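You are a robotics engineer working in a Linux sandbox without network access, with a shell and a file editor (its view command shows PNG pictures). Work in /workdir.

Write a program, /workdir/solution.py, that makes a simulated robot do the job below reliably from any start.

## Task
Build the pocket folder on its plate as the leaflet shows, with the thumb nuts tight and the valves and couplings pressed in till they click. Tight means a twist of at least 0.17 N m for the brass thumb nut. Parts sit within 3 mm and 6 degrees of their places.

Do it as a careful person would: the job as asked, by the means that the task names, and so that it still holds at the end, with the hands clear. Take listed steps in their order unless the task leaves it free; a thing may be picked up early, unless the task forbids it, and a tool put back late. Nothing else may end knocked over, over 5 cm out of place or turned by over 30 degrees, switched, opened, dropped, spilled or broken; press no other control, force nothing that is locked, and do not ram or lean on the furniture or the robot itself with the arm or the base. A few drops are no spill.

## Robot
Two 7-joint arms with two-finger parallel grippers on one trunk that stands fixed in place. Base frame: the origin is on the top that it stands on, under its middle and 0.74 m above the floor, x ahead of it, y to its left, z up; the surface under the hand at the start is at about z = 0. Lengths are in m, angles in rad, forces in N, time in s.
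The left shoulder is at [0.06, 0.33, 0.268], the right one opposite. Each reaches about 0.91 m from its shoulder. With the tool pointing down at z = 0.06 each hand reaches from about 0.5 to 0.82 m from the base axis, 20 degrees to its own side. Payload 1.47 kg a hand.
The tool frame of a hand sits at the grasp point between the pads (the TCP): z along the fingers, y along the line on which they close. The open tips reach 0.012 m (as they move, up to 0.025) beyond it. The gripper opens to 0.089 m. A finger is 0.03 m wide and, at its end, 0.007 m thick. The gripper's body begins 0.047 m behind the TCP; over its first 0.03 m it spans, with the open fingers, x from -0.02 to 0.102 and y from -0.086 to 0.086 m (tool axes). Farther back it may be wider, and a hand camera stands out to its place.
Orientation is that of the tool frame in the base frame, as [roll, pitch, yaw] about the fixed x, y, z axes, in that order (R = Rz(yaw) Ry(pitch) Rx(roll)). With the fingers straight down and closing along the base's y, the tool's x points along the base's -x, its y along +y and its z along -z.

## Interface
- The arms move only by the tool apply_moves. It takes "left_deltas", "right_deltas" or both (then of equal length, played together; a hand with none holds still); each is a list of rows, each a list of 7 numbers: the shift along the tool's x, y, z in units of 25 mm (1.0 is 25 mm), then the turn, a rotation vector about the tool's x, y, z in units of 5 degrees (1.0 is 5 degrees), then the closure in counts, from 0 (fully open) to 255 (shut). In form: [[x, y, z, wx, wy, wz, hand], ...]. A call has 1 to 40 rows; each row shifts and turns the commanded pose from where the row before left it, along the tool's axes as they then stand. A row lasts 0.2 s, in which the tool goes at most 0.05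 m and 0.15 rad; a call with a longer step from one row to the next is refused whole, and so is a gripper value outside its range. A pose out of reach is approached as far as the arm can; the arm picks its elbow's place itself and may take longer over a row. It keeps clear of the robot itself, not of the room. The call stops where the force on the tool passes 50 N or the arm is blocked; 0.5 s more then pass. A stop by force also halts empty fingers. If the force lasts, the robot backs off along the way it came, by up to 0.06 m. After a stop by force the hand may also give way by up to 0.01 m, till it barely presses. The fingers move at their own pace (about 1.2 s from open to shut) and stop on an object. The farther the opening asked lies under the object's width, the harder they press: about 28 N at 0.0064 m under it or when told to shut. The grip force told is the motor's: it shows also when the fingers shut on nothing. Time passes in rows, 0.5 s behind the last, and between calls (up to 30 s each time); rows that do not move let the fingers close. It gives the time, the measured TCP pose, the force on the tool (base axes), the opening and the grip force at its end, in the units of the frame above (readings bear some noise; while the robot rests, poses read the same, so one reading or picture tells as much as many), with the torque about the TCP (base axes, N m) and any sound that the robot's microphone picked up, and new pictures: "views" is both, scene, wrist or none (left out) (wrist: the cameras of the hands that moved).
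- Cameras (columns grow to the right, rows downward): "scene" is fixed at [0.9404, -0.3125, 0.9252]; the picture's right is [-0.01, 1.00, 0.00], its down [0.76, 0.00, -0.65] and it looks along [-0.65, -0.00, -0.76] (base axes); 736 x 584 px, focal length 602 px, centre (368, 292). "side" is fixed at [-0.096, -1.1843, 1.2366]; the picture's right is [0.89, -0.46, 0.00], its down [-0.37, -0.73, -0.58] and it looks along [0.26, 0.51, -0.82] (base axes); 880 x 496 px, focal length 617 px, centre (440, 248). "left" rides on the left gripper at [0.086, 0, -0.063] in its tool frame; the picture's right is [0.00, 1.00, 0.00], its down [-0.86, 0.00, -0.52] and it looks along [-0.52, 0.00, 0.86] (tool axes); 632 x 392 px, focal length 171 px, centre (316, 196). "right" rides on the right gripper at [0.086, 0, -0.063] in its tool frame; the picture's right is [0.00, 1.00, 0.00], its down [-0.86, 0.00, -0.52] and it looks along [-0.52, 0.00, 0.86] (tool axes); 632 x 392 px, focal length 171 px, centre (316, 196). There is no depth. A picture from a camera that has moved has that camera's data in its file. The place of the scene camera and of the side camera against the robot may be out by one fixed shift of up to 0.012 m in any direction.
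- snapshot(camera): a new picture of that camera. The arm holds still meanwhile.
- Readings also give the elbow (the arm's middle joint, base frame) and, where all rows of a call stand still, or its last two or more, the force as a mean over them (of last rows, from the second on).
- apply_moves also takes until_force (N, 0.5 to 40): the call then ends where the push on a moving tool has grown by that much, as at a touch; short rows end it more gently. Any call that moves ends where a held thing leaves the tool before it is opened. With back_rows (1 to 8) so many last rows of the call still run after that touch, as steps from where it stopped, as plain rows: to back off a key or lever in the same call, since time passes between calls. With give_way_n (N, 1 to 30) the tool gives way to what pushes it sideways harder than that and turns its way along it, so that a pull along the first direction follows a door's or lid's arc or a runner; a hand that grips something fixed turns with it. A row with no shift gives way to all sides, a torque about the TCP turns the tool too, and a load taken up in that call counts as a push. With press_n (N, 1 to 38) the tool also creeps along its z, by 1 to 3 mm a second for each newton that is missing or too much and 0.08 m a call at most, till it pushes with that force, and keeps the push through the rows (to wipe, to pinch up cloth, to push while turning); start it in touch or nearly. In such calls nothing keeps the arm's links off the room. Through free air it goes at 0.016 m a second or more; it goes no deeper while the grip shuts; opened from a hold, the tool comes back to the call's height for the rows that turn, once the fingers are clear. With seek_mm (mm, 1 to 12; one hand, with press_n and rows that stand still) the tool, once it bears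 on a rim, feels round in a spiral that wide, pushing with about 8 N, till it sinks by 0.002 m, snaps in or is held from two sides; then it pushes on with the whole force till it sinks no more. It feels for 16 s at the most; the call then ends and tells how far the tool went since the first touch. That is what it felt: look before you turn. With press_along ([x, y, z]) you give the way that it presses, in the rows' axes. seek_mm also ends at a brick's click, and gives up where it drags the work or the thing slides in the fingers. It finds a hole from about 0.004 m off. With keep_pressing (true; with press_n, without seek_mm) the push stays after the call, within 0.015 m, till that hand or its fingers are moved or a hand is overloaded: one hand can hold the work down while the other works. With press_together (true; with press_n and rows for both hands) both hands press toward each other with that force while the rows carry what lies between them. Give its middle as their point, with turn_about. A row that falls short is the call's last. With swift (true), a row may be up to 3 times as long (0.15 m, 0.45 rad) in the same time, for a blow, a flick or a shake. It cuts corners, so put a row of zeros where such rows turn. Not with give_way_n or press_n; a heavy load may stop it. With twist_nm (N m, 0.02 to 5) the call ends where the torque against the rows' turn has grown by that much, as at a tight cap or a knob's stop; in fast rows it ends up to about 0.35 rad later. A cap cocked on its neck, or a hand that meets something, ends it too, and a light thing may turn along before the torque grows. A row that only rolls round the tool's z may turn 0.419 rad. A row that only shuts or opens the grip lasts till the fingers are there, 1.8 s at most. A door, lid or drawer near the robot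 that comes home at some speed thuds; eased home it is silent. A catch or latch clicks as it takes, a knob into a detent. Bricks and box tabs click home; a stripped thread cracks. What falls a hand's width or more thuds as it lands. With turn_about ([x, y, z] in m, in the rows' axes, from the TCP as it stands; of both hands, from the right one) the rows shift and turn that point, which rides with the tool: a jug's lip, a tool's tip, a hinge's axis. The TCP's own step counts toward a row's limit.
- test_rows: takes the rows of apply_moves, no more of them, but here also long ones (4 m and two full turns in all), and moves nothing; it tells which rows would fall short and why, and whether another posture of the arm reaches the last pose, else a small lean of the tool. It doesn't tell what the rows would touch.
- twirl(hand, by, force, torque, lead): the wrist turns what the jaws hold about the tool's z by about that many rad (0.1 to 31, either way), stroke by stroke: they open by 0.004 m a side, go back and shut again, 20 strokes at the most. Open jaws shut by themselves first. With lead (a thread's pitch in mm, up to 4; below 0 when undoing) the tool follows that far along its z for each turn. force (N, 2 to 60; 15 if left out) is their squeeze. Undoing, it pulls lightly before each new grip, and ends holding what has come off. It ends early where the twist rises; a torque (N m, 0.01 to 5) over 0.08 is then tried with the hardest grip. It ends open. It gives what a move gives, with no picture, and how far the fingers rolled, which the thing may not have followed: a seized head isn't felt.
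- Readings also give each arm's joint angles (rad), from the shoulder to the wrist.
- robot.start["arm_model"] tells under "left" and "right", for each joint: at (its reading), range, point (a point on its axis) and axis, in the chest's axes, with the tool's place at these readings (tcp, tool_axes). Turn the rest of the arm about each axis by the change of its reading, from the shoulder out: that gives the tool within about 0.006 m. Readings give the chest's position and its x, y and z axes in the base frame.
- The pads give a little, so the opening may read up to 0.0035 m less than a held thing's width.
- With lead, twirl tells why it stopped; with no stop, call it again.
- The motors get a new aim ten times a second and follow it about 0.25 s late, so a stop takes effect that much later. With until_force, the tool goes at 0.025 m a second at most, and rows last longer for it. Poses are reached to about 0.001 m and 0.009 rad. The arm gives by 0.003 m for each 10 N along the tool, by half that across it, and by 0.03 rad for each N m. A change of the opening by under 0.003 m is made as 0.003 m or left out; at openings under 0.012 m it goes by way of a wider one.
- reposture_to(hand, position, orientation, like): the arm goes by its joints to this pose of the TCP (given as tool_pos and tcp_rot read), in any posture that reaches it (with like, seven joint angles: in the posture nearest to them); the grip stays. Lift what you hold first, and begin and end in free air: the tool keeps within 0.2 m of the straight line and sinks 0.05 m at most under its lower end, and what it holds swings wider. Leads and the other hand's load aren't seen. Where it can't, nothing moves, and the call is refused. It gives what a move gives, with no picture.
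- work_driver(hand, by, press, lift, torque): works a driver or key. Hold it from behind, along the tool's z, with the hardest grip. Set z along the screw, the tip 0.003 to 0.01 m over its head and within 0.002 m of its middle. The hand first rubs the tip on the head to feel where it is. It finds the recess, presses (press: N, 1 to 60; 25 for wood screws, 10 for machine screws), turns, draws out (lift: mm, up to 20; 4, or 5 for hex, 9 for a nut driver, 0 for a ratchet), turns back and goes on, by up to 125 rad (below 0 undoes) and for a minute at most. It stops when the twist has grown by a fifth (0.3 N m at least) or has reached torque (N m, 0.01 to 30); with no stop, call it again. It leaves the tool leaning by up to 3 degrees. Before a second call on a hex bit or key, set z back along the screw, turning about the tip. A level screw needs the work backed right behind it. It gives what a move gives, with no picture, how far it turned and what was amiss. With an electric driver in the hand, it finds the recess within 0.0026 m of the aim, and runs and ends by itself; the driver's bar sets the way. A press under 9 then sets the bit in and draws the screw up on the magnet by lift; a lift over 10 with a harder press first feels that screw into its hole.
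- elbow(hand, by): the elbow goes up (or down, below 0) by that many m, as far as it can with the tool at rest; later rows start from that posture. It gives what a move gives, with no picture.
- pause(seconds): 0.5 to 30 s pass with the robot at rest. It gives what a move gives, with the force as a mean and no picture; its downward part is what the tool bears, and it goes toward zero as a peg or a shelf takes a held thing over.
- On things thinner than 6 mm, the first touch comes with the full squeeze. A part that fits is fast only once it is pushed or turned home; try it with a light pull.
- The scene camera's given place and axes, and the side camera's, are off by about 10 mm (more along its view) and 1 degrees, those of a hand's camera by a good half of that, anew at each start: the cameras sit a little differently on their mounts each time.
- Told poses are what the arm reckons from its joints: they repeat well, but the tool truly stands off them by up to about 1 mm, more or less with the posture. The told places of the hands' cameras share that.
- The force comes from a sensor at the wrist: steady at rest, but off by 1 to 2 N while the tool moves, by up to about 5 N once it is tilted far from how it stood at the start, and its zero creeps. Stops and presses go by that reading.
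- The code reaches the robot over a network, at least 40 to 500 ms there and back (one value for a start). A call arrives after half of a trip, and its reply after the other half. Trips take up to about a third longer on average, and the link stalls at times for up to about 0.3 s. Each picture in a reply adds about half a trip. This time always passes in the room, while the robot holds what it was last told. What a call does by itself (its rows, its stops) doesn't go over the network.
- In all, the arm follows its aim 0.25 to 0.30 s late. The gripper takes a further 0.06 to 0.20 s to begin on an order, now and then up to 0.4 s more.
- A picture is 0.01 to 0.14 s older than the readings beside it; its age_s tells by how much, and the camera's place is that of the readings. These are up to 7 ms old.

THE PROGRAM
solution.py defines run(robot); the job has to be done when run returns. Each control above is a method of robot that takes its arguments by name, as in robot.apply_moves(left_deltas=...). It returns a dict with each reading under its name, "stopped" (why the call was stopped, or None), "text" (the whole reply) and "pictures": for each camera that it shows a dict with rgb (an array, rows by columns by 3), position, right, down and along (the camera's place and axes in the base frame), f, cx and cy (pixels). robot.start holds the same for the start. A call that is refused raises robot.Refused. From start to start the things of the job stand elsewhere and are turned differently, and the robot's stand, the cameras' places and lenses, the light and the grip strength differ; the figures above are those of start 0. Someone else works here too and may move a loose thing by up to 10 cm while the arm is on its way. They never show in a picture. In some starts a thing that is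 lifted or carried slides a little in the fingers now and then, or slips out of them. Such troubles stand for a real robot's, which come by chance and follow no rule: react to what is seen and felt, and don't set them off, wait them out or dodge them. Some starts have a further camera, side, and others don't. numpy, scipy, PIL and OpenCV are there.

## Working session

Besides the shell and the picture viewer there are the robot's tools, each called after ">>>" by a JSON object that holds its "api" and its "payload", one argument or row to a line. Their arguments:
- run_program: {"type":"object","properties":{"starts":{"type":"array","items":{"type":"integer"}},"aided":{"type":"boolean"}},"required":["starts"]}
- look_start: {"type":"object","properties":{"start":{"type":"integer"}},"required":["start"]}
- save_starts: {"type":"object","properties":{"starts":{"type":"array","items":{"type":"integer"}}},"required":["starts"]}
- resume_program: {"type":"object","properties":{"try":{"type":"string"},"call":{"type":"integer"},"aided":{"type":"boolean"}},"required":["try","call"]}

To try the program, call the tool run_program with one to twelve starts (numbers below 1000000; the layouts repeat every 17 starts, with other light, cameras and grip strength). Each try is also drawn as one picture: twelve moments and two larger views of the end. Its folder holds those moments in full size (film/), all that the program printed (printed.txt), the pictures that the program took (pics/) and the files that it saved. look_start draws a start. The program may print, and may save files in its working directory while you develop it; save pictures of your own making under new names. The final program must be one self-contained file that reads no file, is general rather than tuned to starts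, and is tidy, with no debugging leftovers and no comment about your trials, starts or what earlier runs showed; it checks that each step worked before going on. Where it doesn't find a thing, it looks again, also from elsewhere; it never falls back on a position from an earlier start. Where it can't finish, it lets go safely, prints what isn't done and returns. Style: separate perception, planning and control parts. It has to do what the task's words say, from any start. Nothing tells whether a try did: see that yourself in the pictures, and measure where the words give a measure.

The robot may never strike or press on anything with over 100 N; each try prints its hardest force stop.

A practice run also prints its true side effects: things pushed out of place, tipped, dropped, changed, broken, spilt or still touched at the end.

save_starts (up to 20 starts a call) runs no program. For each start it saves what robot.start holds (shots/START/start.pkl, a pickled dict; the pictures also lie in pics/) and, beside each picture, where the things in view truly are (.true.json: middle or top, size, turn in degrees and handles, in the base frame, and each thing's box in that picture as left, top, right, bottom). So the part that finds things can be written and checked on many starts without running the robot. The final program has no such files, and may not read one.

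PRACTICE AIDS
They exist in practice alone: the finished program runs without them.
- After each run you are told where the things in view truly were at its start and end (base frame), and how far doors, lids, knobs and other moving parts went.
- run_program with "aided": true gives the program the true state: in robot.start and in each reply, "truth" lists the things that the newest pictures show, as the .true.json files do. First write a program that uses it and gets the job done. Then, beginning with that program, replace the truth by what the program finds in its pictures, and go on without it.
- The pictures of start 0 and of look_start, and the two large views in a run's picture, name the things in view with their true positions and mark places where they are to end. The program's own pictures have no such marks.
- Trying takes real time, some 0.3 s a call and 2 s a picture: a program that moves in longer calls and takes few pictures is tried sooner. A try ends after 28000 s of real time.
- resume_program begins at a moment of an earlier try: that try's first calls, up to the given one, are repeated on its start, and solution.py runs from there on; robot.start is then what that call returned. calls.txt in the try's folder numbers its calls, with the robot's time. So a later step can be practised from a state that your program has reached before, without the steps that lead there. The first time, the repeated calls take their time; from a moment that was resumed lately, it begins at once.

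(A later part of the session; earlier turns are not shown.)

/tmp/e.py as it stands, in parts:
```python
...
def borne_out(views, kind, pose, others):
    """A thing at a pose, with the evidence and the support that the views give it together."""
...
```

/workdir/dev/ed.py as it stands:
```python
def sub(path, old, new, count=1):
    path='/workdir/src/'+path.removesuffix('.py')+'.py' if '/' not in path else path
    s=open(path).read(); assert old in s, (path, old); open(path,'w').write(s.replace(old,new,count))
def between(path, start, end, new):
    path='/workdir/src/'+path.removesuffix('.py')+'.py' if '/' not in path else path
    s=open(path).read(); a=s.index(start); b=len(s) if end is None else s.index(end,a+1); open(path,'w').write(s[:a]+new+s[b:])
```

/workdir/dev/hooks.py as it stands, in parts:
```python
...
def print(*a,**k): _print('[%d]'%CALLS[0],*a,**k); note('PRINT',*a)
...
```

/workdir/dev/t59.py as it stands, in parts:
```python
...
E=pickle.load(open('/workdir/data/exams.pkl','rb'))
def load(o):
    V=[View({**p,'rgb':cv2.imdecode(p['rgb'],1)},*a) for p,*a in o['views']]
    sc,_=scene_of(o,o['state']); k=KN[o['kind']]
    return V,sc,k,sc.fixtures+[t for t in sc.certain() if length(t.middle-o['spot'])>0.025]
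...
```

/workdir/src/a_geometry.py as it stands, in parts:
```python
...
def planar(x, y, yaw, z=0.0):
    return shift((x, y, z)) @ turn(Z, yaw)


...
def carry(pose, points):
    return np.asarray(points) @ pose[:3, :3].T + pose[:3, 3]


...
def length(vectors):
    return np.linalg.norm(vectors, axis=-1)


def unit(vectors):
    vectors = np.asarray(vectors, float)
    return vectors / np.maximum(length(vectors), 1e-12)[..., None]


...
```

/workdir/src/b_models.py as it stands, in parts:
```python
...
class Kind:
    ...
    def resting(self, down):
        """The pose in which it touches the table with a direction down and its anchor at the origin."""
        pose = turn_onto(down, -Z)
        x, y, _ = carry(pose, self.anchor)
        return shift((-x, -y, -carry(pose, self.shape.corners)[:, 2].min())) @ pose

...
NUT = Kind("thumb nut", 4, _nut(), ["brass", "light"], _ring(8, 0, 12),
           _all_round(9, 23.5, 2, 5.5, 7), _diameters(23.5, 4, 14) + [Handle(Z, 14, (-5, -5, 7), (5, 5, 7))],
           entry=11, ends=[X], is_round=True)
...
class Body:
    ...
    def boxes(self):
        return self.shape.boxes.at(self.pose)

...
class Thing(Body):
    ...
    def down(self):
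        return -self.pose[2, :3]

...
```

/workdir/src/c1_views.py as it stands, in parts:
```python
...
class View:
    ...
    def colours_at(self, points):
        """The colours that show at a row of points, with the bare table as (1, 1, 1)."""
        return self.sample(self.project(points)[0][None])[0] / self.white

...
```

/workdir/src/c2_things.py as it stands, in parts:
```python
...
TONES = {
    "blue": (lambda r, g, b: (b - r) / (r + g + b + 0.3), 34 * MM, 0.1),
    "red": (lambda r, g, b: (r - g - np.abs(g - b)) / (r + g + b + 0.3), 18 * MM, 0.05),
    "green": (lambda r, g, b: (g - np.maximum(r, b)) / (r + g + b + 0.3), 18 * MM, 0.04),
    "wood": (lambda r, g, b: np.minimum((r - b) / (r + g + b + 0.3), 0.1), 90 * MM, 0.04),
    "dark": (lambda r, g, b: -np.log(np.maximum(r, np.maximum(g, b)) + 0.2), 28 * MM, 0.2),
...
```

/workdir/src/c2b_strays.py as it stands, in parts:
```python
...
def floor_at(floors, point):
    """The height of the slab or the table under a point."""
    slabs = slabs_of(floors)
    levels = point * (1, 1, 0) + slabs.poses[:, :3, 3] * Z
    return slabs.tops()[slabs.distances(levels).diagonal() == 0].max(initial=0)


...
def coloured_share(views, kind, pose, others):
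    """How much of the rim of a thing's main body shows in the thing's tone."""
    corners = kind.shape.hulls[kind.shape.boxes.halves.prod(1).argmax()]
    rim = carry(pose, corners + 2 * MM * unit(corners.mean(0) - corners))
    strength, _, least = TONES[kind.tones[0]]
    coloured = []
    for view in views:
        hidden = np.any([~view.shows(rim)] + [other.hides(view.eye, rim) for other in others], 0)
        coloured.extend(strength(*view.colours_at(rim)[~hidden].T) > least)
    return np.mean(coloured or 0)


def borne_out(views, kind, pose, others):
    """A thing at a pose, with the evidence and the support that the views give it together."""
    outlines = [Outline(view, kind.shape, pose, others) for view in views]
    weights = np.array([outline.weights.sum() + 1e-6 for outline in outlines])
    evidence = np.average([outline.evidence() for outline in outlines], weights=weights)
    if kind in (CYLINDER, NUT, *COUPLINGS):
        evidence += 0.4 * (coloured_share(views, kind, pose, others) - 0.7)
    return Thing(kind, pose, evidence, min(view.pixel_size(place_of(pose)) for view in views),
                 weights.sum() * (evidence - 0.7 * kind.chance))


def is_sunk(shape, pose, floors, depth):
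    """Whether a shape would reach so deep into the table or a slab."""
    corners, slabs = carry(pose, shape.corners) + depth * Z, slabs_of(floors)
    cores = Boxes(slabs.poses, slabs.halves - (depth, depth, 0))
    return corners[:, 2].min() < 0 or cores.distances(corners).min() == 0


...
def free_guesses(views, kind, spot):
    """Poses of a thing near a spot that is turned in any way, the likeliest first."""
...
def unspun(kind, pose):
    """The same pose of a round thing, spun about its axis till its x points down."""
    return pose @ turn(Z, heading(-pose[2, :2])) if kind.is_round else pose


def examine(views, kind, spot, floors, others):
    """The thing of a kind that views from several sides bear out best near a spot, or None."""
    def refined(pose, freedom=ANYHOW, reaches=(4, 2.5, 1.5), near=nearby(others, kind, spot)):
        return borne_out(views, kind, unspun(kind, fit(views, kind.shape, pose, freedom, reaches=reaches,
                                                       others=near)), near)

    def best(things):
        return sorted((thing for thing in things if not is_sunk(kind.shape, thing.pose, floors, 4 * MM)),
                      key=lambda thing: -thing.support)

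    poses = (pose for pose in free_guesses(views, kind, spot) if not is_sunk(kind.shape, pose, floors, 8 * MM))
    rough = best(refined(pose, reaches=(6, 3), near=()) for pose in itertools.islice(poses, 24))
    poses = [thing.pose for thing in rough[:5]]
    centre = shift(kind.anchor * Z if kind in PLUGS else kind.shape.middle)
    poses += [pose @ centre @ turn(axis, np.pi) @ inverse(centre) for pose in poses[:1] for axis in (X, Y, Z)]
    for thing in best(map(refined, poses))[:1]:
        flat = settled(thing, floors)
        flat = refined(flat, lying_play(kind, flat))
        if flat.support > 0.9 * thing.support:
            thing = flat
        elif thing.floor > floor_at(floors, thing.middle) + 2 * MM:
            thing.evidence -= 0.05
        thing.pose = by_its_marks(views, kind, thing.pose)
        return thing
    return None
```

```bash
cd /workdir; export OMP_NUM_THREADS=1; time python dev/t59.py "i in (9,11,12,55,44) or (o['kind']=='thumb nut' and o['e1']<0.62)"; cat src/c2_things.py | sed -n 1,140p
```

```text
7 037_start100 598 thumb nut was 0.51 ev 0.63 [1. 0. 0.] floor -0.1
8 037_start100 628 thumb nut was 0.49 ev 0.56 [ 1.  0. -0.] floor -0.2
9 037_start100 637 thumb nut was 0.50 ev 0.51 [ 0.51 -0.   -0.86] floor -0.7
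10 037_start100 646 thumb nut was 0.51 ev 0.63 [1. 0. 0.] floor -0.2
11 037_start100 679 thumb nut was 0.54 ev 0.58 [ 0. -0. -1.] floor -0.1
12 037_start100 782 thumb nut was 0.48 ev 0.52 [ 0.47  0.   -0.88] floor 0.9
13 037_start100 808 thumb nut was 0.54 ev 0.66 [ 1. -0.  0.] floor -0.2
14 037_start100 817 thumb nut was 0.52 ev 0.63 [ 1. -0.  0.] floor -0.3
15 037_start100 910 thumb nut was 0.53 ev 0.36 [0.62 0.   0.79] floor 20.1
16 037_start100 943 thumb nut was 0.39 ev 0.08 [ 0.39  0.   -0.92] floor 17.0
44 040_start104 350 cylinder was 0.77 ev 0.49 [-0.  0.  1.] floor -0.1
55 040_start107 524 thumb nut was 0.48 ev 0.54 [ 0.31  0.   -0.95] floor 1.3
56 040_start107 549 thumb nut was 0.54 ev 0.60 [ 1. -0.  0.] floor -0.1
57 040_start107 573 thumb nut was 0.53 ev 0.64 [1. 0. 0.] floor -0.4
58 040_start107 611 thumb nut was 0.37 ev 0.31 [ 1.   -0.    0.03] floor 26.1
59 040_start107 656 thumb nut was 0.45 ev 0.56 [ 1. -0.  0.] floor -0.1
60 040_start107 767 thumb nut was 0.48 ev 0.59 [1. 0. 0.] floor -0.2
61 040_start107 811 thumb nut was 0.45 ev 0.22 [ 0. -0.  1.] floor 14.0
62 040_start107 826 thumb nut was 0.42 ev 0.57 [ 1. -0.  0.] floor -0.2
64 040_start107 1501 thumb nut was 0.58 ev 0.70 [ 1. -0.  0.] floor -0.2


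# For each tone: its strength in a colour, the size of its patches, and the least that counts.
TONES = {
    "blue": (lambda r, g, b: (b - r) / (r + g + b + 0.3), 34 * MM, 0.1),
    "red": (lambda r, g, b: (r - g - np.abs(g - b)) / (r + g + b + 0.3), 18 * MM, 0.05),
    "green": (lambda r, g, b: (g - np.maximum(r, b)) / (r + g + b + 0.3), 18 * MM, 0.04),
    "wood": (lambda r, g, b: np.minimum((r - b) / (r + g + b + 0.3), 0.1), 90 * MM, 0.04),
    "dark": (lambda r, g, b: -np.log(np.maximum(r, np.maximum(g, b)) + 0.2), 28 * MM, 0.2),
    "brass": (lambda r, g, b: (np.minimum(r, g) - b) / (r + g + b + 0.3), 24 * MM, 0.04),
    "light": (lambda r, g, b: np.log((r + g + b) / 3 + 0.1), 13 * MM, 0.035),
}


def patches(colours, known, grid, tone, explained=False):
    """The middles of the patches of a tone in a picture from above, the strongest first."""
    strength, size, least = TONES[tone]
    cells = size / grid.cell
    image = cv2.GaussianBlur(strength(*np.moveaxis(colours, 2, 0)).astype(np.float32), None, 0.7)
    image[~known] = strength(1.0, 1.0, 1.0)
    image = cv2.morphologyEx(image, cv2.MORPH_TOPHAT, np.ones((int(cells) * 2 + 1,) * 2))
    image = cv2.GaussianBlur(image * (known > explained), None, cells / 3.2)
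    peaks = (image == ndimage.maximum_filter(image, int(cells / 2) * 2 + 1)) & (image > least) & known
    return grid.points[peaks][np.argsort(-image[peaks])].astype(float)


def search_steps(view, kind, spot, reach):
    """The coarseness at which to search for a thing at a spot, and the shifts to be tried."""
    pixel = view.pixel_size(spot)
    level = int(np.clip(np.log2(kind.shape.radius / pixel / 12), 0, 2))
    step = pixel * 2 ** level
    count = np.ceil(reach / step)
    return lattice(*[np.arange(-count, count + 1) * step] * 2), level


def yaws_of(kind, down, step=7.5 * DEG):
    return [0.0] if kind.is_round and abs(down[2]) > 0.99 else np.arange(0, 2 * np.pi, step)


def guesses(view, kind, spot, down, floor=0.0, slack=7 * MM):
    """The likeliest poses of a thing whose anchor shows at a spot, with one of its directions down."""
    shifts, level = search_steps(view, kind, spot, max(slack, 0.65 * length(kind.core - kind.anchor).max()))
    rest = kind.resting(down)
    height = floor + carry(rest, kind.anchor)[2]
    x, y, _ = spot + (view.eye - spot) * (height - spot[2]) / (view.eye[2] - spot[2])
    poses = [planar(x, y, yaw, floor) @ rest for yaw in yaws_of(kind, down)]
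    scores = search(view, kind.shape, poses, shifts, level)
    best = scores.max(1)
    tops = np.flatnonzero((best == ndimage.maximum_filter1d(best, 7, mode="wrap"))
                          & (best > max(0.27, 0.75 * best.max())))
    return [shift(shifts[scores[i].argmax()]) @ poses[i] for i in tops[np.argsort(-best[tops])][:3]]


def is_bare(colours):
    """Which of these colours may be the table's."""
    return (colours.min(-1) > 0.6) & (colours.min(-1) > 0.85 * colours.max(-1))


def stands_out(view, thing, tone, others):
    """Whether a thing's core has the tone and what lies round it has not."""
    outward = np.c_[circle(1, corners=16), np.zeros(16)]
    corners = carry(thing.pose, thing.shape.corners)
    drop = (view.eye[2] - corners[:, 2].min() - MM) / (view.eye[2] - corners[:, 2:])
    shadow = view.eye + (corners - view.eye) * drop
    ring = shadow[(outward @ shadow.T).argmax(1)] + 5 * MM * outward
    along = np.r_[0, np.cumsum(length(np.roll(ring, -1, 0) - ring))]
    ring = np.column_stack([np.interp(np.arange(32) / 32 * along[-1], along[:-1], column,
                                      period=along[-1]) for column in ring.T])
    ring = ring[view.shows(ring)]
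    for other in others:
        ring = ring[~other.hides(view.eye, ring)]
    core = carry(thing.pose, thing.kind.core)
    core = core[view.shows(core)]
    if len(ring) < 8 or len(core) < 4:
        return False
    around, inside = view.colours_at(ring), view.colours_at(core)
    strength, _, least = TONES[tone]
    own = np.percentile(strength(*inside.T), 30)
    return (own > max(np.median(strength(*around.T)), strength(0.8, 0.8, 0.8)) + 0.7 * least
            and own > np.percentile(strength(*around.T), 85) and is_bare(around).mean() > 0.5)


def lying_play(kind, pose):
    """How a thing may be off on the table; a round one that stands has no turn to be found."""
    return ON_TABLE * (1, 1, 1, 1, 1, 1e-3 if kind.is_round and abs(pose[2, 2]) > 0.9 else 1)


def end_over_end(plug, pose):
    """The pose of a plug whose body is in the same place, with the stem at its other end."""
    return pose @ shift((0, 0, 2 * plug.anchor[2])) @ turn(X, np.pi)


CLEAR_GROOVE = 0.7


def groove(view, coupling, pose):
    """How much more a coupling's neck shows a groove than its stem, as a logarithm; 0 if one is hidden.

    Along the smooth stem the brightness changes evenly.
    """
    eye = carry(inverse(pose), view.eye)
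    angles = heading(eye) + np.linspace(-65, 65, 9)[:, None] * DEG
    steps = np.linspace(3.5, 10, 14) * MM
    trend = np.vander(steps / MM, 2)
    unevenness = []
    for heights in (coupling.shoulder + steps, -steps):
        lines = np.stack(np.broadcast_arrays(4 * MM * np.cos(angles), 4 * MM * np.sin(angles), heights), -1)
        hidden = coupling.shape.hides(eye, lines.reshape(-1, 3) * (1.25, 1.25, 1)).reshape(len(lines), -1)
        lines = carry(pose, lines)
        lines = lines[(view.shows(lines) & ~hidden).all(1)]
        if len(lines) < 4:
            return 0.0
        grey = view.sample(view.project(lines)[0], method=cv2.INTER_CUBIC).mean(2) / view.white.mean()
        brightness = np.log(grey.clip(0) + 0.1)
        unevenness.append(np.std(brightness - brightness @ trend @ np.linalg.pinv(trend)) + 1e-3)
    return np.log(unevenness[0] / unevenness[1])


def right_way_round(view, plug, pose, others):
    """A plug's pose or its reverse.  A valve is judged by the edges that only one of the two shows."""
    def merit(pose, rival):
        outline = Outline(view, plug.shape, pose, others)
        if plug in COUPLINGS:
            return outline.evidence() + 0.1 * groove(view, plug, pose)
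        beyond = view.eye + 1.5 * (carry(pose, outline.local) - view.eye)
        own = ~Body(plug.shape, rival).hides(view.eye, beyond, view.pixel_size(place_of(pose)) / 2)
        weights = outline.weights[own]
        return np.sqrt(outline.snap(1).contrasts[own]) @ weights / (weights.sum() + 1e-9)

    reverse = fit([view], plug.shape, end_over_end(plug, pose), others=others)
    return pose if merit(pose, reverse) >= merit(reverse, pose) else reverse


def tells_ends_apart(view, plug, pose):
    """Whether a view shows a plug from the side with both its ends, and a coupling's groove."""
    ends = carry(pose, np.outer([-plug.entry, plug.shoulder + plug.entry], Z))
    return (abs(unit(view.eye - ends.mean(0)) @ pose[:3, 2]) < 0.55 and view.shows(ends).all()
            and (plug not in COUPLINGS or groove(view, plug, pose) > CLEAR_GROOVE))


real	0m29.609s
user	0m28.733s
sys	0m0.462s
```

View /tmp/m.png

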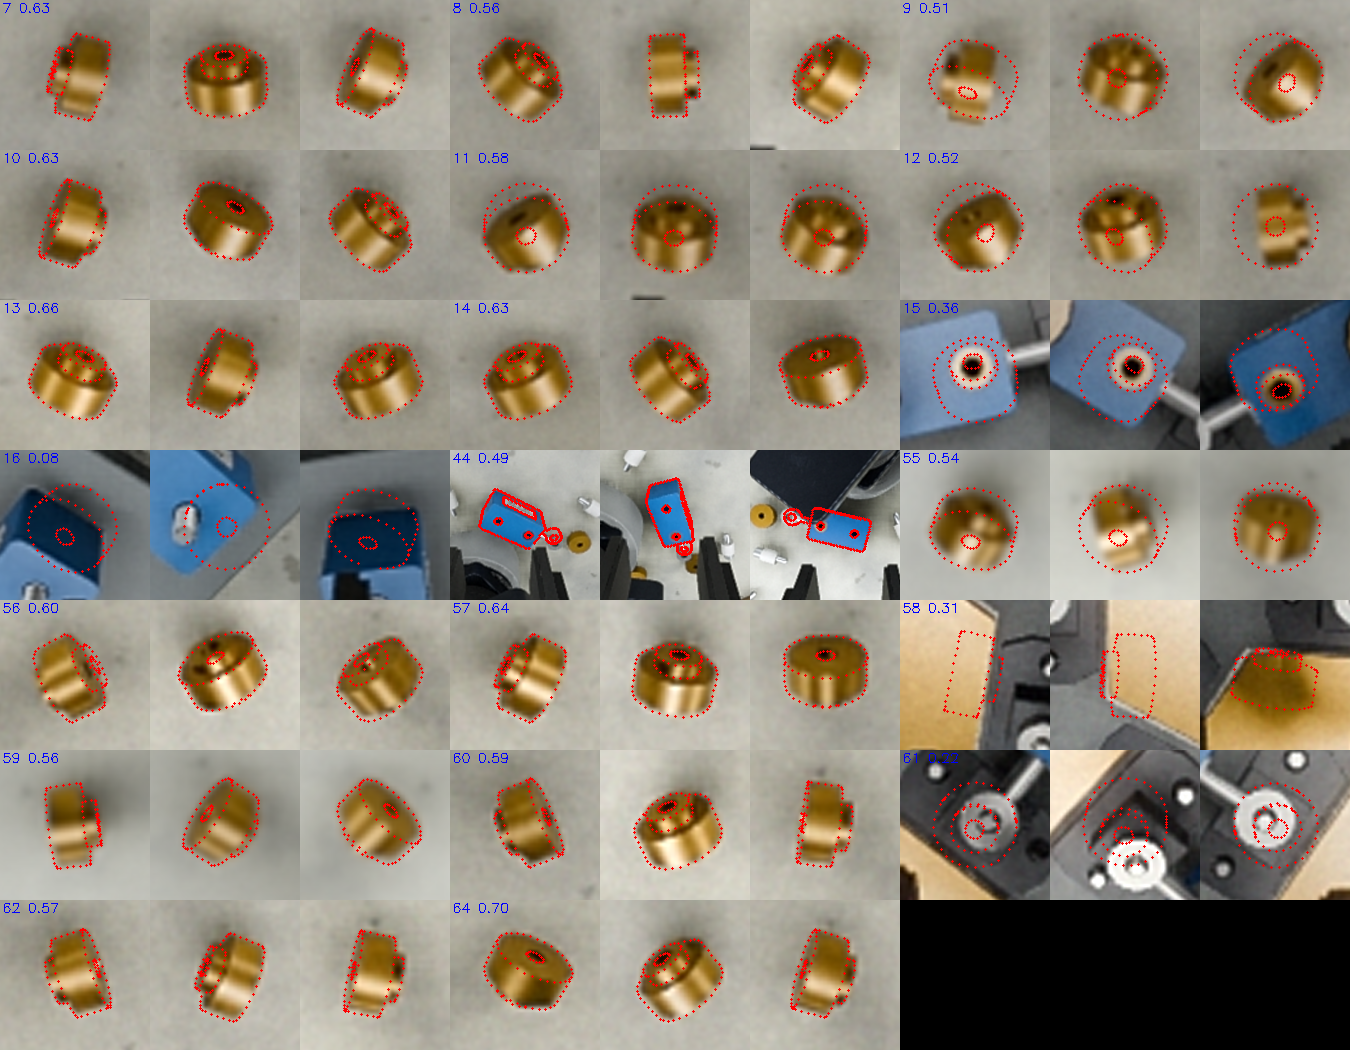

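```bash
cd /workdir; export OMP_NUM_THREADS=1; cat > dev/t60.py <<'E'
__name__='x'
exec(open('/workdir/dev/t59.py').read())
for i in (7,9,11,12,55,44):
    o=E[i]; V,sc,k,others=load(o)
    if i==44: print([ (getattr(t,'kind',None) and t.kind.name, np.round(length(t.middle-o['spot']),3)) for t in others if length(t.middle-o['spot'])<0.08])
    t=examine(V,k,o['spot'],sc.floors,others)
    corners = k.shape.hulls[k.shape.boxes.halves.prod(1).argmax()]
    rim = carry(t.pose, corners + 2 * MM * unit(corners.mean(0) - corners))
    s=TONES[k.tones[0]][0]
    print(i,k.tones,k.chance,k.proof,round(t.support,1))
    for v in V: print('  ',np.round(np.sort(s(*v.colours_at(rim).T)),2)[::2])
E
python dev/t60.py; sed -n 140,200p src/c2_things.py
```

```text
7 ['brass', 'light'] 0.5 0.5800000000000001 83.5
   [0.06 0.06 0.08 0.08 0.09 0.09 0.09 0.09 0.1  0.11 0.11 0.11 0.12 0.13 0.13 0.14 0.14 0.15 0.16 0.17 0.17 0.17 0.17 0.18 0.19 0.19 0.22 0.23 0.24 0.25 0.27 0.31]
   [0.05 0.09 0.1  0.11 0.13 0.14 0.14 0.15 0.15 0.16 0.17 0.17 0.17 0.18 0.18 0.18 0.18 0.18 0.19 0.19 0.21 0.21 0.21 0.21 0.22 0.22 0.23 0.24 0.24 0.26 0.27 0.29]
   [0.04 0.05 0.06 0.08 0.08 0.08 0.08 0.08 0.08 0.09 0.09 0.09 0.1  0.1  0.11 0.12 0.13 0.14 0.14 0.16 0.17 0.18 0.18 0.18 0.2  0.2  0.21 0.22 0.23 0.24 0.26 0.3 ]
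9 ['brass', 'light'] 0.5 0.5800000000000001 44.8
   [0.   0.   0.01 0.01 0.01 0.01 0.02 0.02 0.02 0.02 0.02 0.02 0.02 0.03 0.04 0.04 0.05 0.05 0.06 0.07 0.09 0.11 0.13 0.14 0.14 0.15 0.15 0.16 0.19 0.22 0.23 0.27]
   [0.03 0.03 0.04 0.05 0.06 0.07 0.08 0.09 0.09 0.1  0.1  0.11 0.12 0.14 0.14 0.14 0.14 0.15 0.16 0.16 0.17 0.17 0.18 0.18 0.19 0.19 0.22 0.23 0.25 0.25 0.27 0.28]
   [0.02 0.02 0.02 0.02 0.02 0.03 0.03 0.04 0.06 0.08 0.08 0.1  0.12 0.12 0.12 0.14 0.15 0.15 0.16 0.17 0.17 0.17 0.17 0.18 0.18 0.19 0.19 0.21 0.22 0.24 0.28 0.3 ]
11 ['brass', 'light'] 0.5 0.5800000000000001 66.7
   [0.01 0.01 0.02 0.02 0.02 0.03 0.04 0.04 0.05 0.05 0.05 0.07 0.09 0.09 0.11 0.11 0.12 0.15 0.16 0.17 0.18 0.19 0.19 0.21 0.22 0.22 0.24 0.24 0.24 0.26 0.28 0.3 ]
   [0.03 0.04 0.04 0.05 0.05 0.06 0.07 0.07 0.08 0.12 0.13 0.14 0.14 0.14 0.15 0.16 0.16 0.16 0.18 0.19 0.19 0.2  0.2  0.21 0.22 0.23 0.24 0.25 0.25 0.26 0.26 0.27]
   [0.02 0.03 0.03 0.03 0.04 0.05 0.05 0.08 0.08 0.09 0.1  0.1  0.12 0.13 0.15 0.16 0.17 0.17 0.18 0.19 0.19 0.21 0.21 0.21 0.21 0.24 0.25 0.25 0.26 0.26 0.27 0.27]
12 ['brass', 'light'] 0.5 0.5800000000000001 45.4
   [0.01 0.02 0.02 0.02 0.02 0.03 0.03 0.05 0.06 0.08 0.09 0.09 0.1  0.12 0.13 0.13 0.14 0.14 0.15 0.16 0.17 0.17 0.19 0.2  0.22 0.23 0.24 0.24 0.26 0.27 0.27 0.29]
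   [0.02 0.03 0.04 0.05 0.06 0.06 0.08 0.09 0.1  0.1  0.11 0.12 0.12 0.14 0.15 0.15 0.15 0.16 0.16 0.17 0.18 0.19 0.2  0.2  0.22 0.23 0.23 0.24 0.25 0.26 0.26 0.28]
   [0.01 0.01 0.01 0.01 0.01 0.01 0.01 0.01 0.01 0.02 0.03 0.04 0.05 0.05 0.06 0.06 0.06 0.08 0.08 0.09 0.11 0.12 0.13 0.13 0.15 0.15 0.16 0.16 0.16 0.2  0.2  0.24]
55 ['brass', 'light'] 0.5 0.5800000000000001 49.0
   [0.03 0.03 0.03 0.04 0.05 0.05 0.05 0.06 0.06 0.07 0.07 0.07 0.08 0.08 0.08 0.08 0.09 0.1  0.1  0.12 0.13 0.14 0.15 0.15 0.18 0.18 0.18 0.19 0.22 0.25 0.26 0.28]
   [0.   0.01 0.01 0.01 0.02 0.02 0.02 0.03 0.03 0.03 0.04 0.04 0.04 0.04 0.05 0.06 0.06 0.06 0.07 0.07 0.08 0.08 0.08 0.11 0.11 0.12 0.12 0.14 0.16 0.16 0.22 0.26]
   [0.02 0.03 0.03 0.04 0.04 0.05 0.05 0.07 0.07 0.08 0.08 0.1  0.1  0.1  0.1  0.11 0.11 0.11 0.12 0.12 0.13 0.13 0.14 0.15 0.16 0.19 0.19 0.2  0.21 0.21 0.22 0.24]
[('cylinder', np.float64(0.029)), ('valve', np.float64(0.052))]
44 ['blue'] 0.5 0.5800000000000001 83.0
   [0.13 0.14 0.17 0.21 0.23 0.26 0.29 0.3  0.31 0.33 0.35 0.36]
   [0.03 0.11 0.16 0.17 0.23 0.24 0.24 0.26 0.29 0.33 0.39 0.42]
   [0.07 0.08 0.08 0.14 0.17 0.21 0.26 0.28 0.29 0.32 0.33 0.37]

# For the things that look much alike from both ends: the tone of a ring on top that tells
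# the ends apart, points on that ring, and the half turn that swaps the ends.
RINGS = {MANIFOLD: ("red", MANIFOLD.core, turn(Z, np.pi)),
         CYLINDER: ("brass", _ring(4.6, 33, 30) * MM, planar(32 * MM, 0, np.pi))}


def by_its_marks(views, kind, pose):
    """The same pose, or its reverse where only that has the groove or the coloured ring in place."""
    if kind in COUPLINGS and sum(groove(view, kind, pose) for view in views) < -CLEAR_GROOVE:
        return end_over_end(kind, pose)
    views = [view for view in views if unit(view.eye - place_of(pose)) @ pose[:3, 2] > 0.5]
    if kind not in RINGS or not views:
        return pose
    tone, ring, half_turn = RINGS[kind]
    right, reversed_ = (np.mean([TONES[tone][0](*view.colours_at(carry(each, ring)).T) for view in views])
                        for each in (pose, pose @ half_turn))
    return fit(views, kind.shape, pose @ half_turn, ON_TABLE) if reversed_ > right + 0.05 else pose


def recognise(view, kind, poses, tones, others):
    """The thing that shows at one of the poses, or None."""
    if not poses:
        return None
    evidence, pose = best_fit(view, kind.shape, poses, freedom=lying_play(kind, poses[0]),
                              others=others)
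    if kind in PLUGS and evidence > kind.chance:
        pose = right_way_round(view, kind, pose, others)
    outline = Outline(view, kind.shape, pose, others)
    thing = Thing(kind, pose, evidence, view.pixel_size(carry(pose, kind.anchor)),
                  outline.weights.sum() * (evidence - kind.chance))
    if kind in PLUGS and not tells_ends_apart(view, kind, pose):
        thing.inspected = False
    if evidence > kind.chance and outline.share > 0.55 \
            and any(stands_out(view, thing, tone, others) for tone in tones):
        return thing
    return None


def covers(eye, body, thing):
    """Whether a body takes the place of a thing's core, as seen from the eye."""
    return body.hides(eye, carry(thing.pose, thing.kind.core)).sum() >= 2


def detect(view, fixtures, low=TableGrid.LOW, high=TableGrid.HIGH):
    """The loose things that a view shows within a rectangle of the table."""
    grid = TableGrid(2 * MM, 10 * MM, low, high)
    colours, known = view.from_above(grid)
    table = cv2.blur((is_bare(colours) & known).astype(np.float32), (75, 75)) \
        > 0.3 * cv2.blur(known.astype(np.float32), (75, 75))
    found = []
    for tone in TONES:
        spots = patches(colours, known & table, grid, tone)
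        spots = spots[(view.pixel_size(spots) < 3.2 * MM) & (view.slant(spots) < 58 * DEG)]
        others = fixtures + [thing for thing in found if thing.evidence > thing.kind.chance + 0.12]
        for body in others:
            spots = spots[~body.hides(view.eye, spots - 3 * MM * Z, 1.5 * MM)]
        for spot, kind in itertools.product(spots[:10], KINDS):
            if tone in kind.tones:
                thing = recognise(view, kind, guesses(view, kind, spot, kind.down), [tone], others)
                found += [thing] if thing else []
```

```bash
cd /workdir; export OMP_NUM_THREADS=1; cat > dev/t60.py <<'E'
__name__='x'
exec(open('/workdir/dev/t59.py').read())
for i in (9,11,12,55):
    o=E[i]; V,sc,k,others=load(o); spot=o['spot']
    poses = (pose for pose in free_guesses(V, k, spot) if not is_sunk(k.shape, pose, sc.floors, 8 * MM))
    print(i, np.round(spot,3))
    for j,p in enumerate(itertools.islice(poses,70)):
        t=borne_out(V,k,unspun(k,fit(V,k.shape,p,ANYHOW,reaches=(6,3))),())
        if abs(p[2,2])<0.3 or j<3 or abs(t.down[2])<0.2: print('  ',j,np.round(p[2,2],2),np.round(t.down,2),'ev %.2f sup %.0f floor %.1f'%(t.evidence,t.support,t.floor/MM))
E
python dev/t60.py; grep -n "def slants" -A12 src/b_models.py; grep -n "likely_faces\|self.faces\|self.ends" src/b_models.py
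```

```text
9 [0.464 0.482 0.012]
   0 0.92 [ 0.39 -0.   -0.92] ev 0.46 sup 29 floor 0.4
   1 0.71 [ 0.64  0.   -0.77] ev 0.50 sup 43 floor -0.3
   2 1.0 [ 0.19  0.   -0.98] ev 0.53 sup 51 floor 0.1
   22 0.0 [ 0.99  0.   -0.1 ] ev 0.37 sup 6 floor -5.6
   35 0.0 [ 0.99  0.   -0.16] ev 0.44 sup 25 floor -1.7
   39 0.0 [ 1.   -0.   -0.04] ev 0.52 sup 49 floor -0.9
   47 0.0 [ 1.   -0.   -0.07] ev 0.46 sup 31 floor -0.8
   56 -0.38 [ 0.98 -0.    0.2 ] ev 0.38 sup 9 floor -0.1
   59 0.0 [ 0.99  0.   -0.17] ev 0.41 sup 16 floor -2.3
   63 0.0 [ 1.    0.   -0.01] ev 0.29 sup -18 floor -0.0
   66 0.0 [ 1.    0.   -0.02] ev 0.31 sup -11 floor -0.8
11 [0.463 0.461 0.004]
   0 0.71 [ 0.36 -0.   -0.93] ev 0.39 sup 13 floor -4.0
   1 0.0 [ 0.97 -0.   -0.23] ev 0.46 sup 30 floor -2.9
   2 0.92 [ 0.4   0.   -0.92] ev 0.46 sup 29 floor -7.3
   10 0.0 [ 1.  -0.   0.1] ev -0.04 sup -116 floor -1.7
   17 0.0 [ 0.99  0.   -0.15] ev 0.33 sup -6 floor -2.1
   27 0.0 [ 1.   -0.   -0.04] ev -0.05 sup -106 floor -0.8
   34 0.0 [ 0.99 -0.    0.16] ev 0.04 sup -89 floor -0.4
   39 0.0 [ 1.    0.   -0.04] ev 0.34 sup -5 floor -6.8
   40 -0.38 [0.98 0.   0.18] ev 0.35 sup 1 floor -2.1
   45 -0.38 [ 1.   -0.    0.08] ev 0.26 sup -23 floor -2.1
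   56 0.0 [ 0.99 -0.    0.16] ev 0.07 sup -74 floor -1.9
   57 0.0 [0.95 0.   0.3 ] ev 0.31 sup -10 floor -8.8
12 [0.467 0.479 0.007]
   0 -0.38 [ 0.9  -0.    0.43] ev 0.35 sup -1 floor -2.1
   1 1.0 [ 0.2   0.   -0.98] ev 0.50 sup 42 floor 0.6
   2 0.92 [ 0.43  0.   -0.9 ] ev 0.51 sup 45 floor -0.0
   30 0.0 [1.   0.   0.04] ev 0.56 sup 58 floor 0.2
   33 0.38 [ 0.99  0.   -0.11] ev 0.51 sup 46 floor -1.3
   36 0.0 [ 0.99 -0.    0.17] ev 0.39 sup 11 floor -1.1
   44 0.0 [ 1. -0. -0.] ev 0.35 sup -1 floor -0.6
   47 0.0 [1.   0.   0.02] ev 0.57 sup 66 floor -0.4
   48 -0.38 [1.   0.   0.03] ev 0.36 sup 4 floor 0.9
   51 0.0 [ 1.   -0.   -0.07] ev 0.46 sup 32 floor -0.8
   52 0.0 [ 0.99  0.   -0.16] ev 0.38 sup 9 floor -1.8
   57 0.0 [ 0.99  0.   -0.15] ev 0.35 sup -0 floor 1.3
   59 0.0 [ 1.   -0.   -0.04] ev 0.36 sup 3 floor -0.5
   69 0.0 [ 1.   -0.   -0.05] ev 0.36 sup 2 floor -1.7
55 [0.275 0.    0.012]
   0 0.92 [ 0.28  0.   -0.96] ev 0.53 sup 48 floor 0.5
   1 0.92 [ 0.2   0.   -0.98] ev 0.50 sup 38 floor -0.0
   2 0.92 [ 0.33 -0.   -0.94] ev 0.51 sup 41 floor -0.1
   31 0.38 [ 0.99 -0.   -0.16] ev 0.55 sup 53 floor -2.3
   32 0.0 [1.   0.   0.03] ev 0.54 sup 53 floor -0.9
   44 0.0 [ 1.  -0.  -0.1] ev 0.47 sup 31 floor -1.1
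   46 0.0 [ 1.    0.   -0.01] ev 0.33 sup -7 floor -0.9
   61 -0.38 [1.   0.   0.08] ev 0.54 sup 54 floor -1.2
   62 0.0 [ 1.   -0.   -0.09] ev 0.45 sup 25 floor -2.9
   67 0.0 [ 1.    0.   -0.04] ev 0.52 sup 46 floor -1.2
244:    def slants(self):
245-        """The directions that may point down when it leans on something."""
246-        if self.is_round:
247-            return [turn(Y, -angle)[:3, :3] @ -Z for angle in np.arange(0, 181, 22.5) * DEG]
248-        steps = itertools.product((0, 0.45, -0.45, 1, -1), repeat=3)
249-        return [unit(step) for step in steps if np.abs(step).max() == 1 and np.abs(step).min() < 1
250-                and np.abs(step).sum() < 2.1]
251-
252-
253-def _row(start, end):
254-    return np.linspace(start, end, 6)
255-
256-
226:        self.entry, self.down, self.ends = entry * MM, down, list(ends)
230:        self.faces = [-Z, X, Z] if is_round else [-Z, X, Z, -X, Y, -Y]
231:        self.likely_faces = [face for face in self.faces if np.ptp(shape.corners @ face) < 32 * MM]
```

```bash
cd /workdir; export OMP_NUM_THREADS=1; python - <<'E'
exec(open('/workdir/dev/ed.py').read())
sub('c2b_strays',"[~hidden].T) > least)","[~hidden].T) > max(least, 0.06))")
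sub('c2b_strays','''    poses = [thing.pose for thing in rough[:5]]
''','''    if kind is NUT and rough:
        x, y, _ = rough[0].middle
        rolled = (planar(x, y, yaw, floor_at(floors, rough[0].middle)) @ kind.resting(X)
                  for yaw in np.arange(0, 360, 20) * DEG)
        rough = best(rough + [refined(pose, reaches=(6, 3), near=()) for pose in rolled])
    poses = [thing.pose for thing in rough[:5]]
''')
E
sed -n 215,243p src/b_models.py; time python dev/t59.py "o['kind']=='thumb nut'"
```

```text
    entry: how far above its seat it first meets a pin or a hole (mm).
    down: its direction that points down as it usually lies on the table.
    ends: other such directions, on which it can be stood on the way to being turned over.
    chance: the evidence that clutter may give for it.
    proof: the evidence that leaves no doubt when it is sought in any pose in close views.
    """

    def __init__(self, name, count, shape, tones, core, sites=(), handles=(), entry=0, down=-Z,
                 ends=(), is_round=False, chance=0.5):
        self.name, self.count, self.shape, self.tones = name, count, shape, tones
        self.core, self.sites, self.handles = np.array(core) * MM, sites, handles
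        self.entry, self.down, self.ends = entry * MM, down, list(ends)
        self.is_round, self.chance, self.proof = is_round, chance, 0.18 + 0.8 * chance
        self.anchor = self.core.mean(0)
        self.centre = np.average(shape.boxes.poses[:, :3, 3], 0, shape.boxes.halves.prod(1))
        self.faces = [-Z, X, Z] if is_round else [-Z, X, Z, -X, Y, -Y]
        self.likely_faces = [face for face in self.faces if np.ptp(shape.corners @ face) < 32 * MM]

    def resting(self, down):
        """The pose in which it touches the table with a direction down and its anchor at the origin."""
        pose = turn_onto(down, -Z)
        x, y, _ = carry(pose, self.anchor)
        return shift((-x, -y, -carry(pose, self.shape.corners)[:, 2].min())) @ pose

    def rests(self, down):
        """The poses in which it rests so; a round thing on its side may be spun anyhow."""
        spun = np.arange(0, 360, 30 if self.is_round and abs(down[2]) < 0.5 else 360) * DEG
        return [self.resting(down) @ turn(Z, angle) for angle in spun]

1 032_start89 342 thumb nut was 0.79 ev 0.70 [ 0. -0. -1.] floor 0.2
3 037_start100 305 thumb nut was 0.80 ev 0.81 [ 0.  0. -1.] floor -0.0
4 037_start100 527 thumb nut was 0.87 ev 0.99 [ 0. -0. -1.] floor -0.1
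5 037_start100 548 thumb nut was 0.76 ev 0.77 [0. 0. 1.] floor -0.0
6 037_start100 577 thumb nut was 0.76 ev 0.88 [0. 0. 1.] floor 0.0
7 037_start100 598 thumb nut was 0.51 ev 0.62 [1. 0. 0.] floor -0.1
8 037_start100 628 thumb nut was 0.49 ev 0.55 [ 1.  0. -0.] floor -0.2
9 037_start100 637 thumb nut was 0.50 ev 0.53 [ 1. -0.  0.] floor -0.1
10 037_start100 646 thumb nut was 0.51 ev 0.62 [1. 0. 0.] floor -0.2
11 037_start100 679 thumb nut was 0.54 ev 0.63 [ 1. -0. -0.] floor -0.1
12 037_start100 782 thumb nut was 0.48 ev 0.56 [ 1. -0.  0.] floor -0.1
13 037_start100 808 thumb nut was 0.54 ev 0.65 [ 1. -0.  0.] floor -0.2
14 037_start100 817 thumb nut was 0.52 ev 0.62 [ 1. -0.  0.] floor -0.3
15 037_start100 910 thumb nut was 0.53 ev 0.36 [0.62 0.   0.79] floor 20.1
16 037_start100 943 thumb nut was 0.39 ev 0.08 [ 0.4  -0.   -0.92] floor 17.0
17 037_start100 982 thumb nut was 0.83 ev 0.95 [ 0.  0. -1.] floor 0.0
24 037_start98 701 thumb nut was 0.86 ev 0.91 [ 0.  0. -1.] floor 13.9
52 040_start107 449 thumb nut was 0.73 ev 0.70 [ 0.03 -0.    1.  ] floor 13.7
53 040_start107 468 thumb nut was 0.67 ev 0.79 [ 0. -0.  1.] floor 14.1
54 040_start107 493 thumb nut was 0.74 ev 0.74 [0. 0. 1.] floor 0.1
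55 040_start107 524 thumb nut was 0.48 ev 0.51 [1. 0. 0.] floor -0.2
56 040_start107 549 thumb nut was 0.54 ev 0.59 [ 1. -0.  0.] floor -0.1
57 040_start107 573 thumb nut was 0.53 ev 0.63 [1. 0. 0.] floor -0.4
58 040_start107 611 thumb nut was 0.37 ev 0.24 [ 1.   -0.    0.03] floor 26.1
59 040_start107 656 thumb nut was 0.45 ev 0.56 [ 1.   -0.    0.01] floor -1.0
60 040_start107 767 thumb nut was 0.48 ev 0.58 [1. 0. 0.] floor -0.2
61 040_start107 811 thumb nut was 0.45 ev 0.25 [0. 0. 1.] floor 14.0
62 040_start107 826 thumb nut was 0.42 ev 0.54 [1. 0. 0.] floor -0.2
63 040_start107 1046 thumb nut was 0.65 ev 0.72 [ 0.01 -0.   -1.  ] floor 23.0
64 040_start107 1501 thumb nut was 0.58 ev 0.68 [ 1. -0.  0.] floor -0.2
real	0m39.311s
user	0m38.572s
sys	0m0.313s
```

View /tmp/m.png

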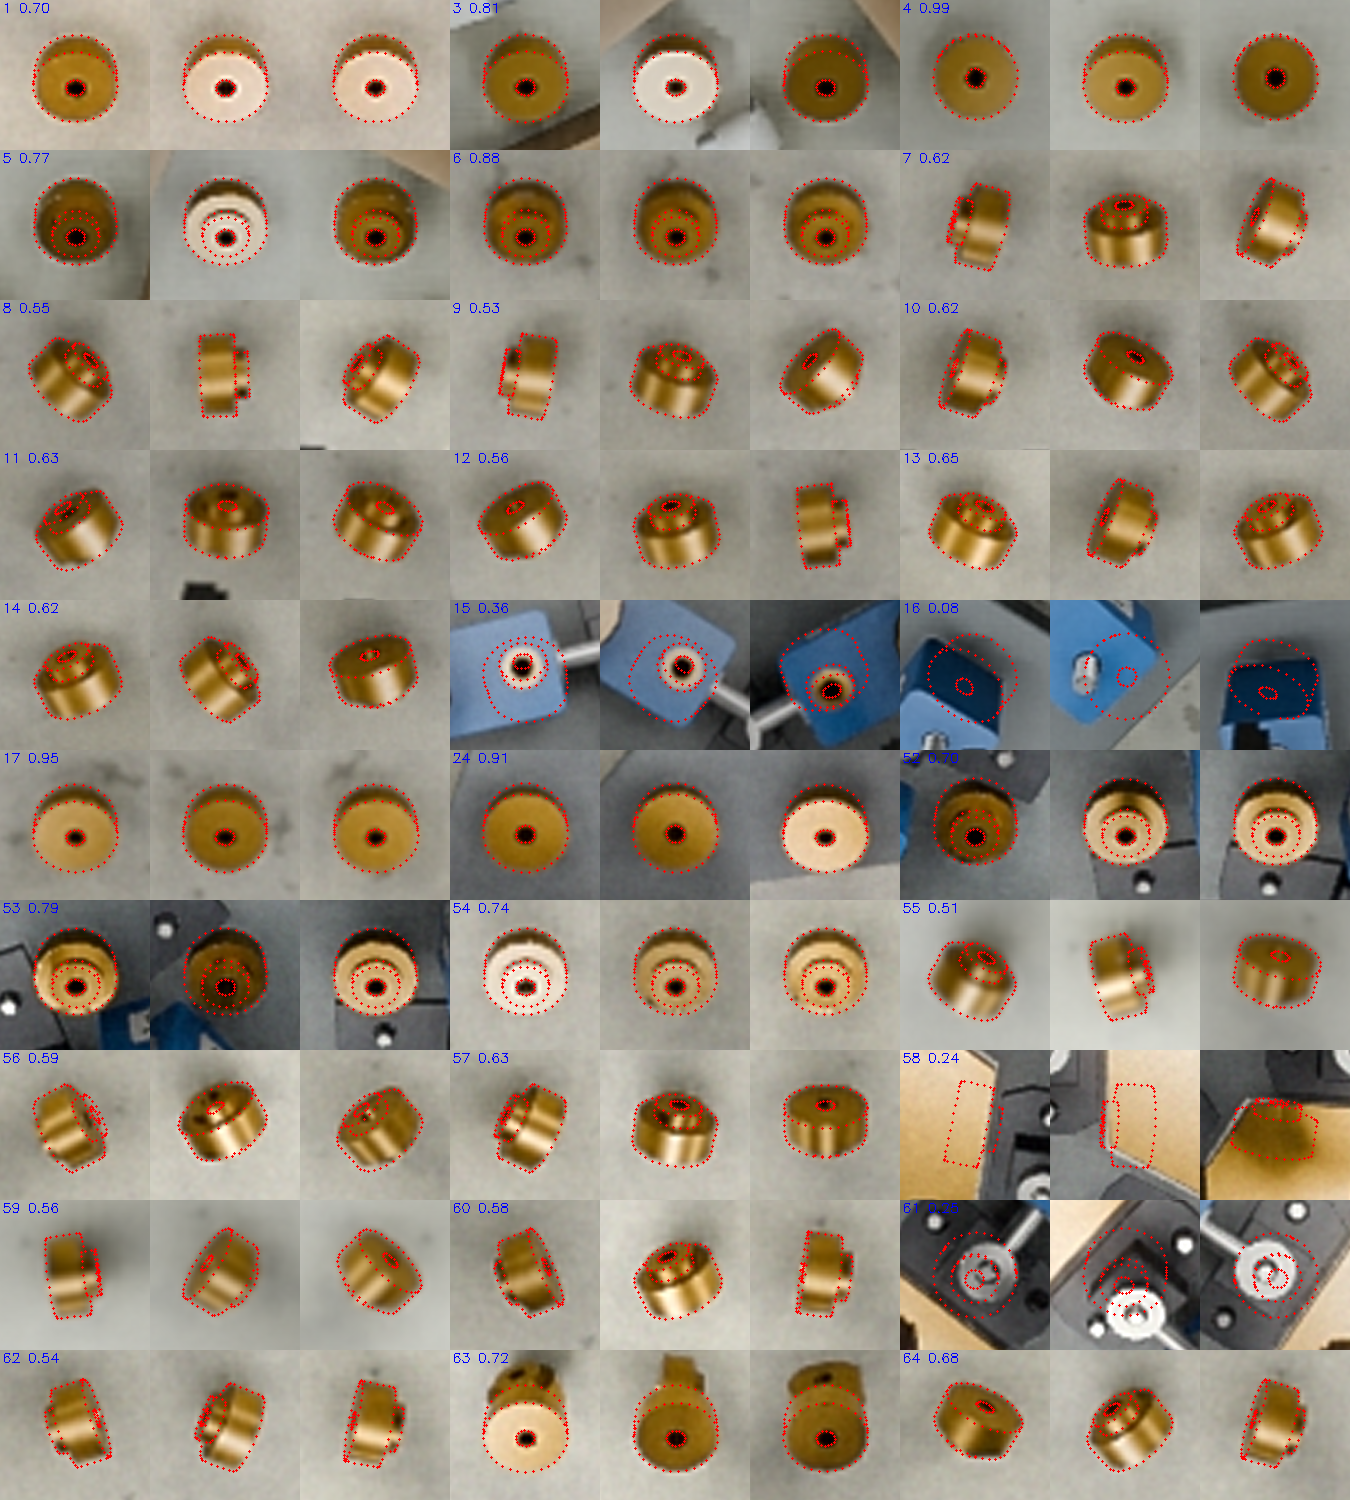

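```bash
cd /workdir; export OMP_NUM_THREADS=1; python - <<'E'
exec(open('/workdir/dev/ed.py').read())
sub('c2b_strays',"others) - 0.7)\n","others) - 0.58)\n")
E
(python dev/t59.py "o['kind']!='thumb nut'" > /tmp/t59.txt 2>&1 &) ; time python dev/p3.py $(cat /tmp/ok.txt) 2>&1 | cut -c1-200 | tail -40; cat /tmp/t59.txt
```

```text
34 relays 1 total 14
35 relays 3 total 23
53 thumb nut left c8.2 tilt0 op12 at [0.086 0.189 0.007] 0.7s
53 relays 5 total 38
54 relays 3 total 25
55 thumb nut left c8.1 tilt-0 op12 at [0.133 0.097 0.007] 0.5s
55 relays 4 total 28
56 relays 3 total 22
40 relays 2 total 16
58 relays 4 total 29
59 short bar left c8.2 tilt-0 op12 at [0.068 0.541 0.013] 0.4s
59 relays 4 total 30
43 relays 5 total 32
61 relays 4 total 26
45 relays 5 total 34
63 relays 6 total 34
47 relays 4 total 32
48 relays 6 total 44
66 relays 4 total 21
50 relays 1 total 15
0 032_start89 200 short bar was 0.72 ev 0.72 [-0. -0. -1.] floor 0.3
2 037_start100 117 long bar was 0.78 ev 0.78 [-0. -0. -1.] floor 0.2
18 037_start100 1462 red coupling was 0.60 ev 0.72 [ 1. -0.  0.] floor 0.1
19 037_start101 856 valve was 0.57 ev 0.57 [1. 0. 0.] floor -0.0
20 037_start95 840 valve was 0.45 ev 0.45 [ 1. -0.  0.] floor 0.0
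21 037_start97 319 cylinder was 0.82 ev 0.94 [-0.01 -0.   -1.  ] floor -0.4
22 037_start98 205 long bar was 0.74 ev 0.74 [ 0.  0. -1.] floor 14.0
23 037_start98 267 short bar was 0.76 ev 0.76 [-0. -0. -1.] floor -0.2
25 037_start98 1019 valve was 0.45 ev 0.45 [ 1. -0.  0.] floor 0.1
26 037_start98 1068 manifold was 0.87 ev 0.87 [-0.  0. -1.] floor 0.2
27 037_start99 137 template was 0.88 ev 0.88 [-0.  0. -1.] floor 14.3
28 037_start99 182 long bar was 0.72 ev 0.72 [ 0.12  0.01 -0.99] floor 15.0
29 037_start99 252 short bar was 0.68 ev 0.68 [-0. -0. -1.] floor 14.7
30 037_start99 1083 green coupling was 0.57 ev 0.71 [ 1. -0.  0.] floor 0.3
31 038_start95 137 red coupling was 0.50 ev 0.64 [ 1. -0. -0.] floor -0.0
32 039_start94 188 green coupling was 0.47 ev 0.64 [1. 0. 0.] floor -0.1
33 039_start95 224 green coupling was 0.46 ev 0.56 [ 1. -0.  0.] floor 0.1
34 039_start95 420 green coupling was 0.40 ev 0.18 [ 0.6  0.  -0.8] floor -2.7
35 039_start95 578 green coupling was 0.33 ev 0.16 [ 0.21  0.   -0.98] floor -3.7
36 039_start95 978 green coupling was 0.64 ev 0.37 [ 0.97 -0.    0.25] floor 0.0
37 039_start95 1147 green coupling was 0.32 ev 0.08 [ 0.49  0.   -0.87] floor 5.4
38 039_start95 1467 green coupling was 0.60 ev 0.36 [0.98 0.   0.19] floor 1.0
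39 039_start95 1589 green coupling was 0.37 ev 0.37 [0.98 0.   0.2 ] floor 0.3
40 039_start95 1692 green coupling was 0.31 ev 0.07 [0.76 0.   0.64] floor -3.3
41 039_start95 2064 green coupling was 0.31 ev 0.51 [ 1. -0.  0.] floor 36.4
42 040_start102 821 valve was 0.48 ev 0.48 [1. 0. 0.] floor -0.1
43 040_start102 1143 green coupling was 0.51 ev 0.63 [ 1.  0. -0.] floor -0.3
44 040_start104 350 cylinder was 0.77 ev 0.54 [-0.  0.  1.] floor -0.1
45 040_start104 353 cylinder was 0.65 ev 0.82 [-0. -0. -1.] floor -0.2
46 040_start104 356 cylinder was 0.66 ev 0.83 [-0. -0. -1.] floor -0.2
47 040_start104 359 cylinder was 0.66 ev 0.82 [-0. -0. -1.] floor -0.2
48 040_start105 1141 green coupling was 0.58 ev 0.70 [ 1. -0.  0.] floor 0.1
49 040_start107 315 cylinder was 0.66 ev 0.76 [-0.  1.  0.] floor -0.3
50 040_start107 344 cylinder was 0.68 ev 0.76 [-1.  0. -0.] floor -0.2
51 040_start107 377 cylinder was 0.84 ev 0.86 [-0.   -0.01 -1.  ] floor -0.3
65 040_start107 1839 valve was 0.47 ev 0.47 [1. 0. 0.] floor 0.0
66 040_start108 883 valve was 0.46 ev 0.46 [ 1. -0.  0.] floor -0.1
67 040_start108 994 red coupling was 0.54 ev 0.66 [1. 0. 0.] floor -0.1
real	7m44.259s
user	7m31.904s
sys	0m4.510s
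```

```bash
cd /workdir; rm -rf bak/src12; cp -r src bak/src12; cat solution.py; df -h /workdir | tail -1; du -sh runs; cat dev/sum.sh
```

```text
exec(open('/workdir/dev/hooks.py').read())
run=logged(run)
/dev/vda        252G  4.9G   77G   6% /
2.9G	runs
#!/bin/bash
# sum.sh run start from to [pattern]
awk -v a=${3:-0} -v b=${4:-99999} '$1 ~ /^[0-9]+$/ {c=$1} c>=a && c<=b && ($1=="#" || $1=="PRINT") {print c, $0}' runs/$(printf %03d $1)_start$2/log.txt | grep -E "${5:-PRINT|_plan|_examine|strays}" | sed -E 's/ +/ /g; s/# //; s/\[ /[/g; s/ \]/]/g; s/\b0\././g' | cut -c1-${W:-150}
```

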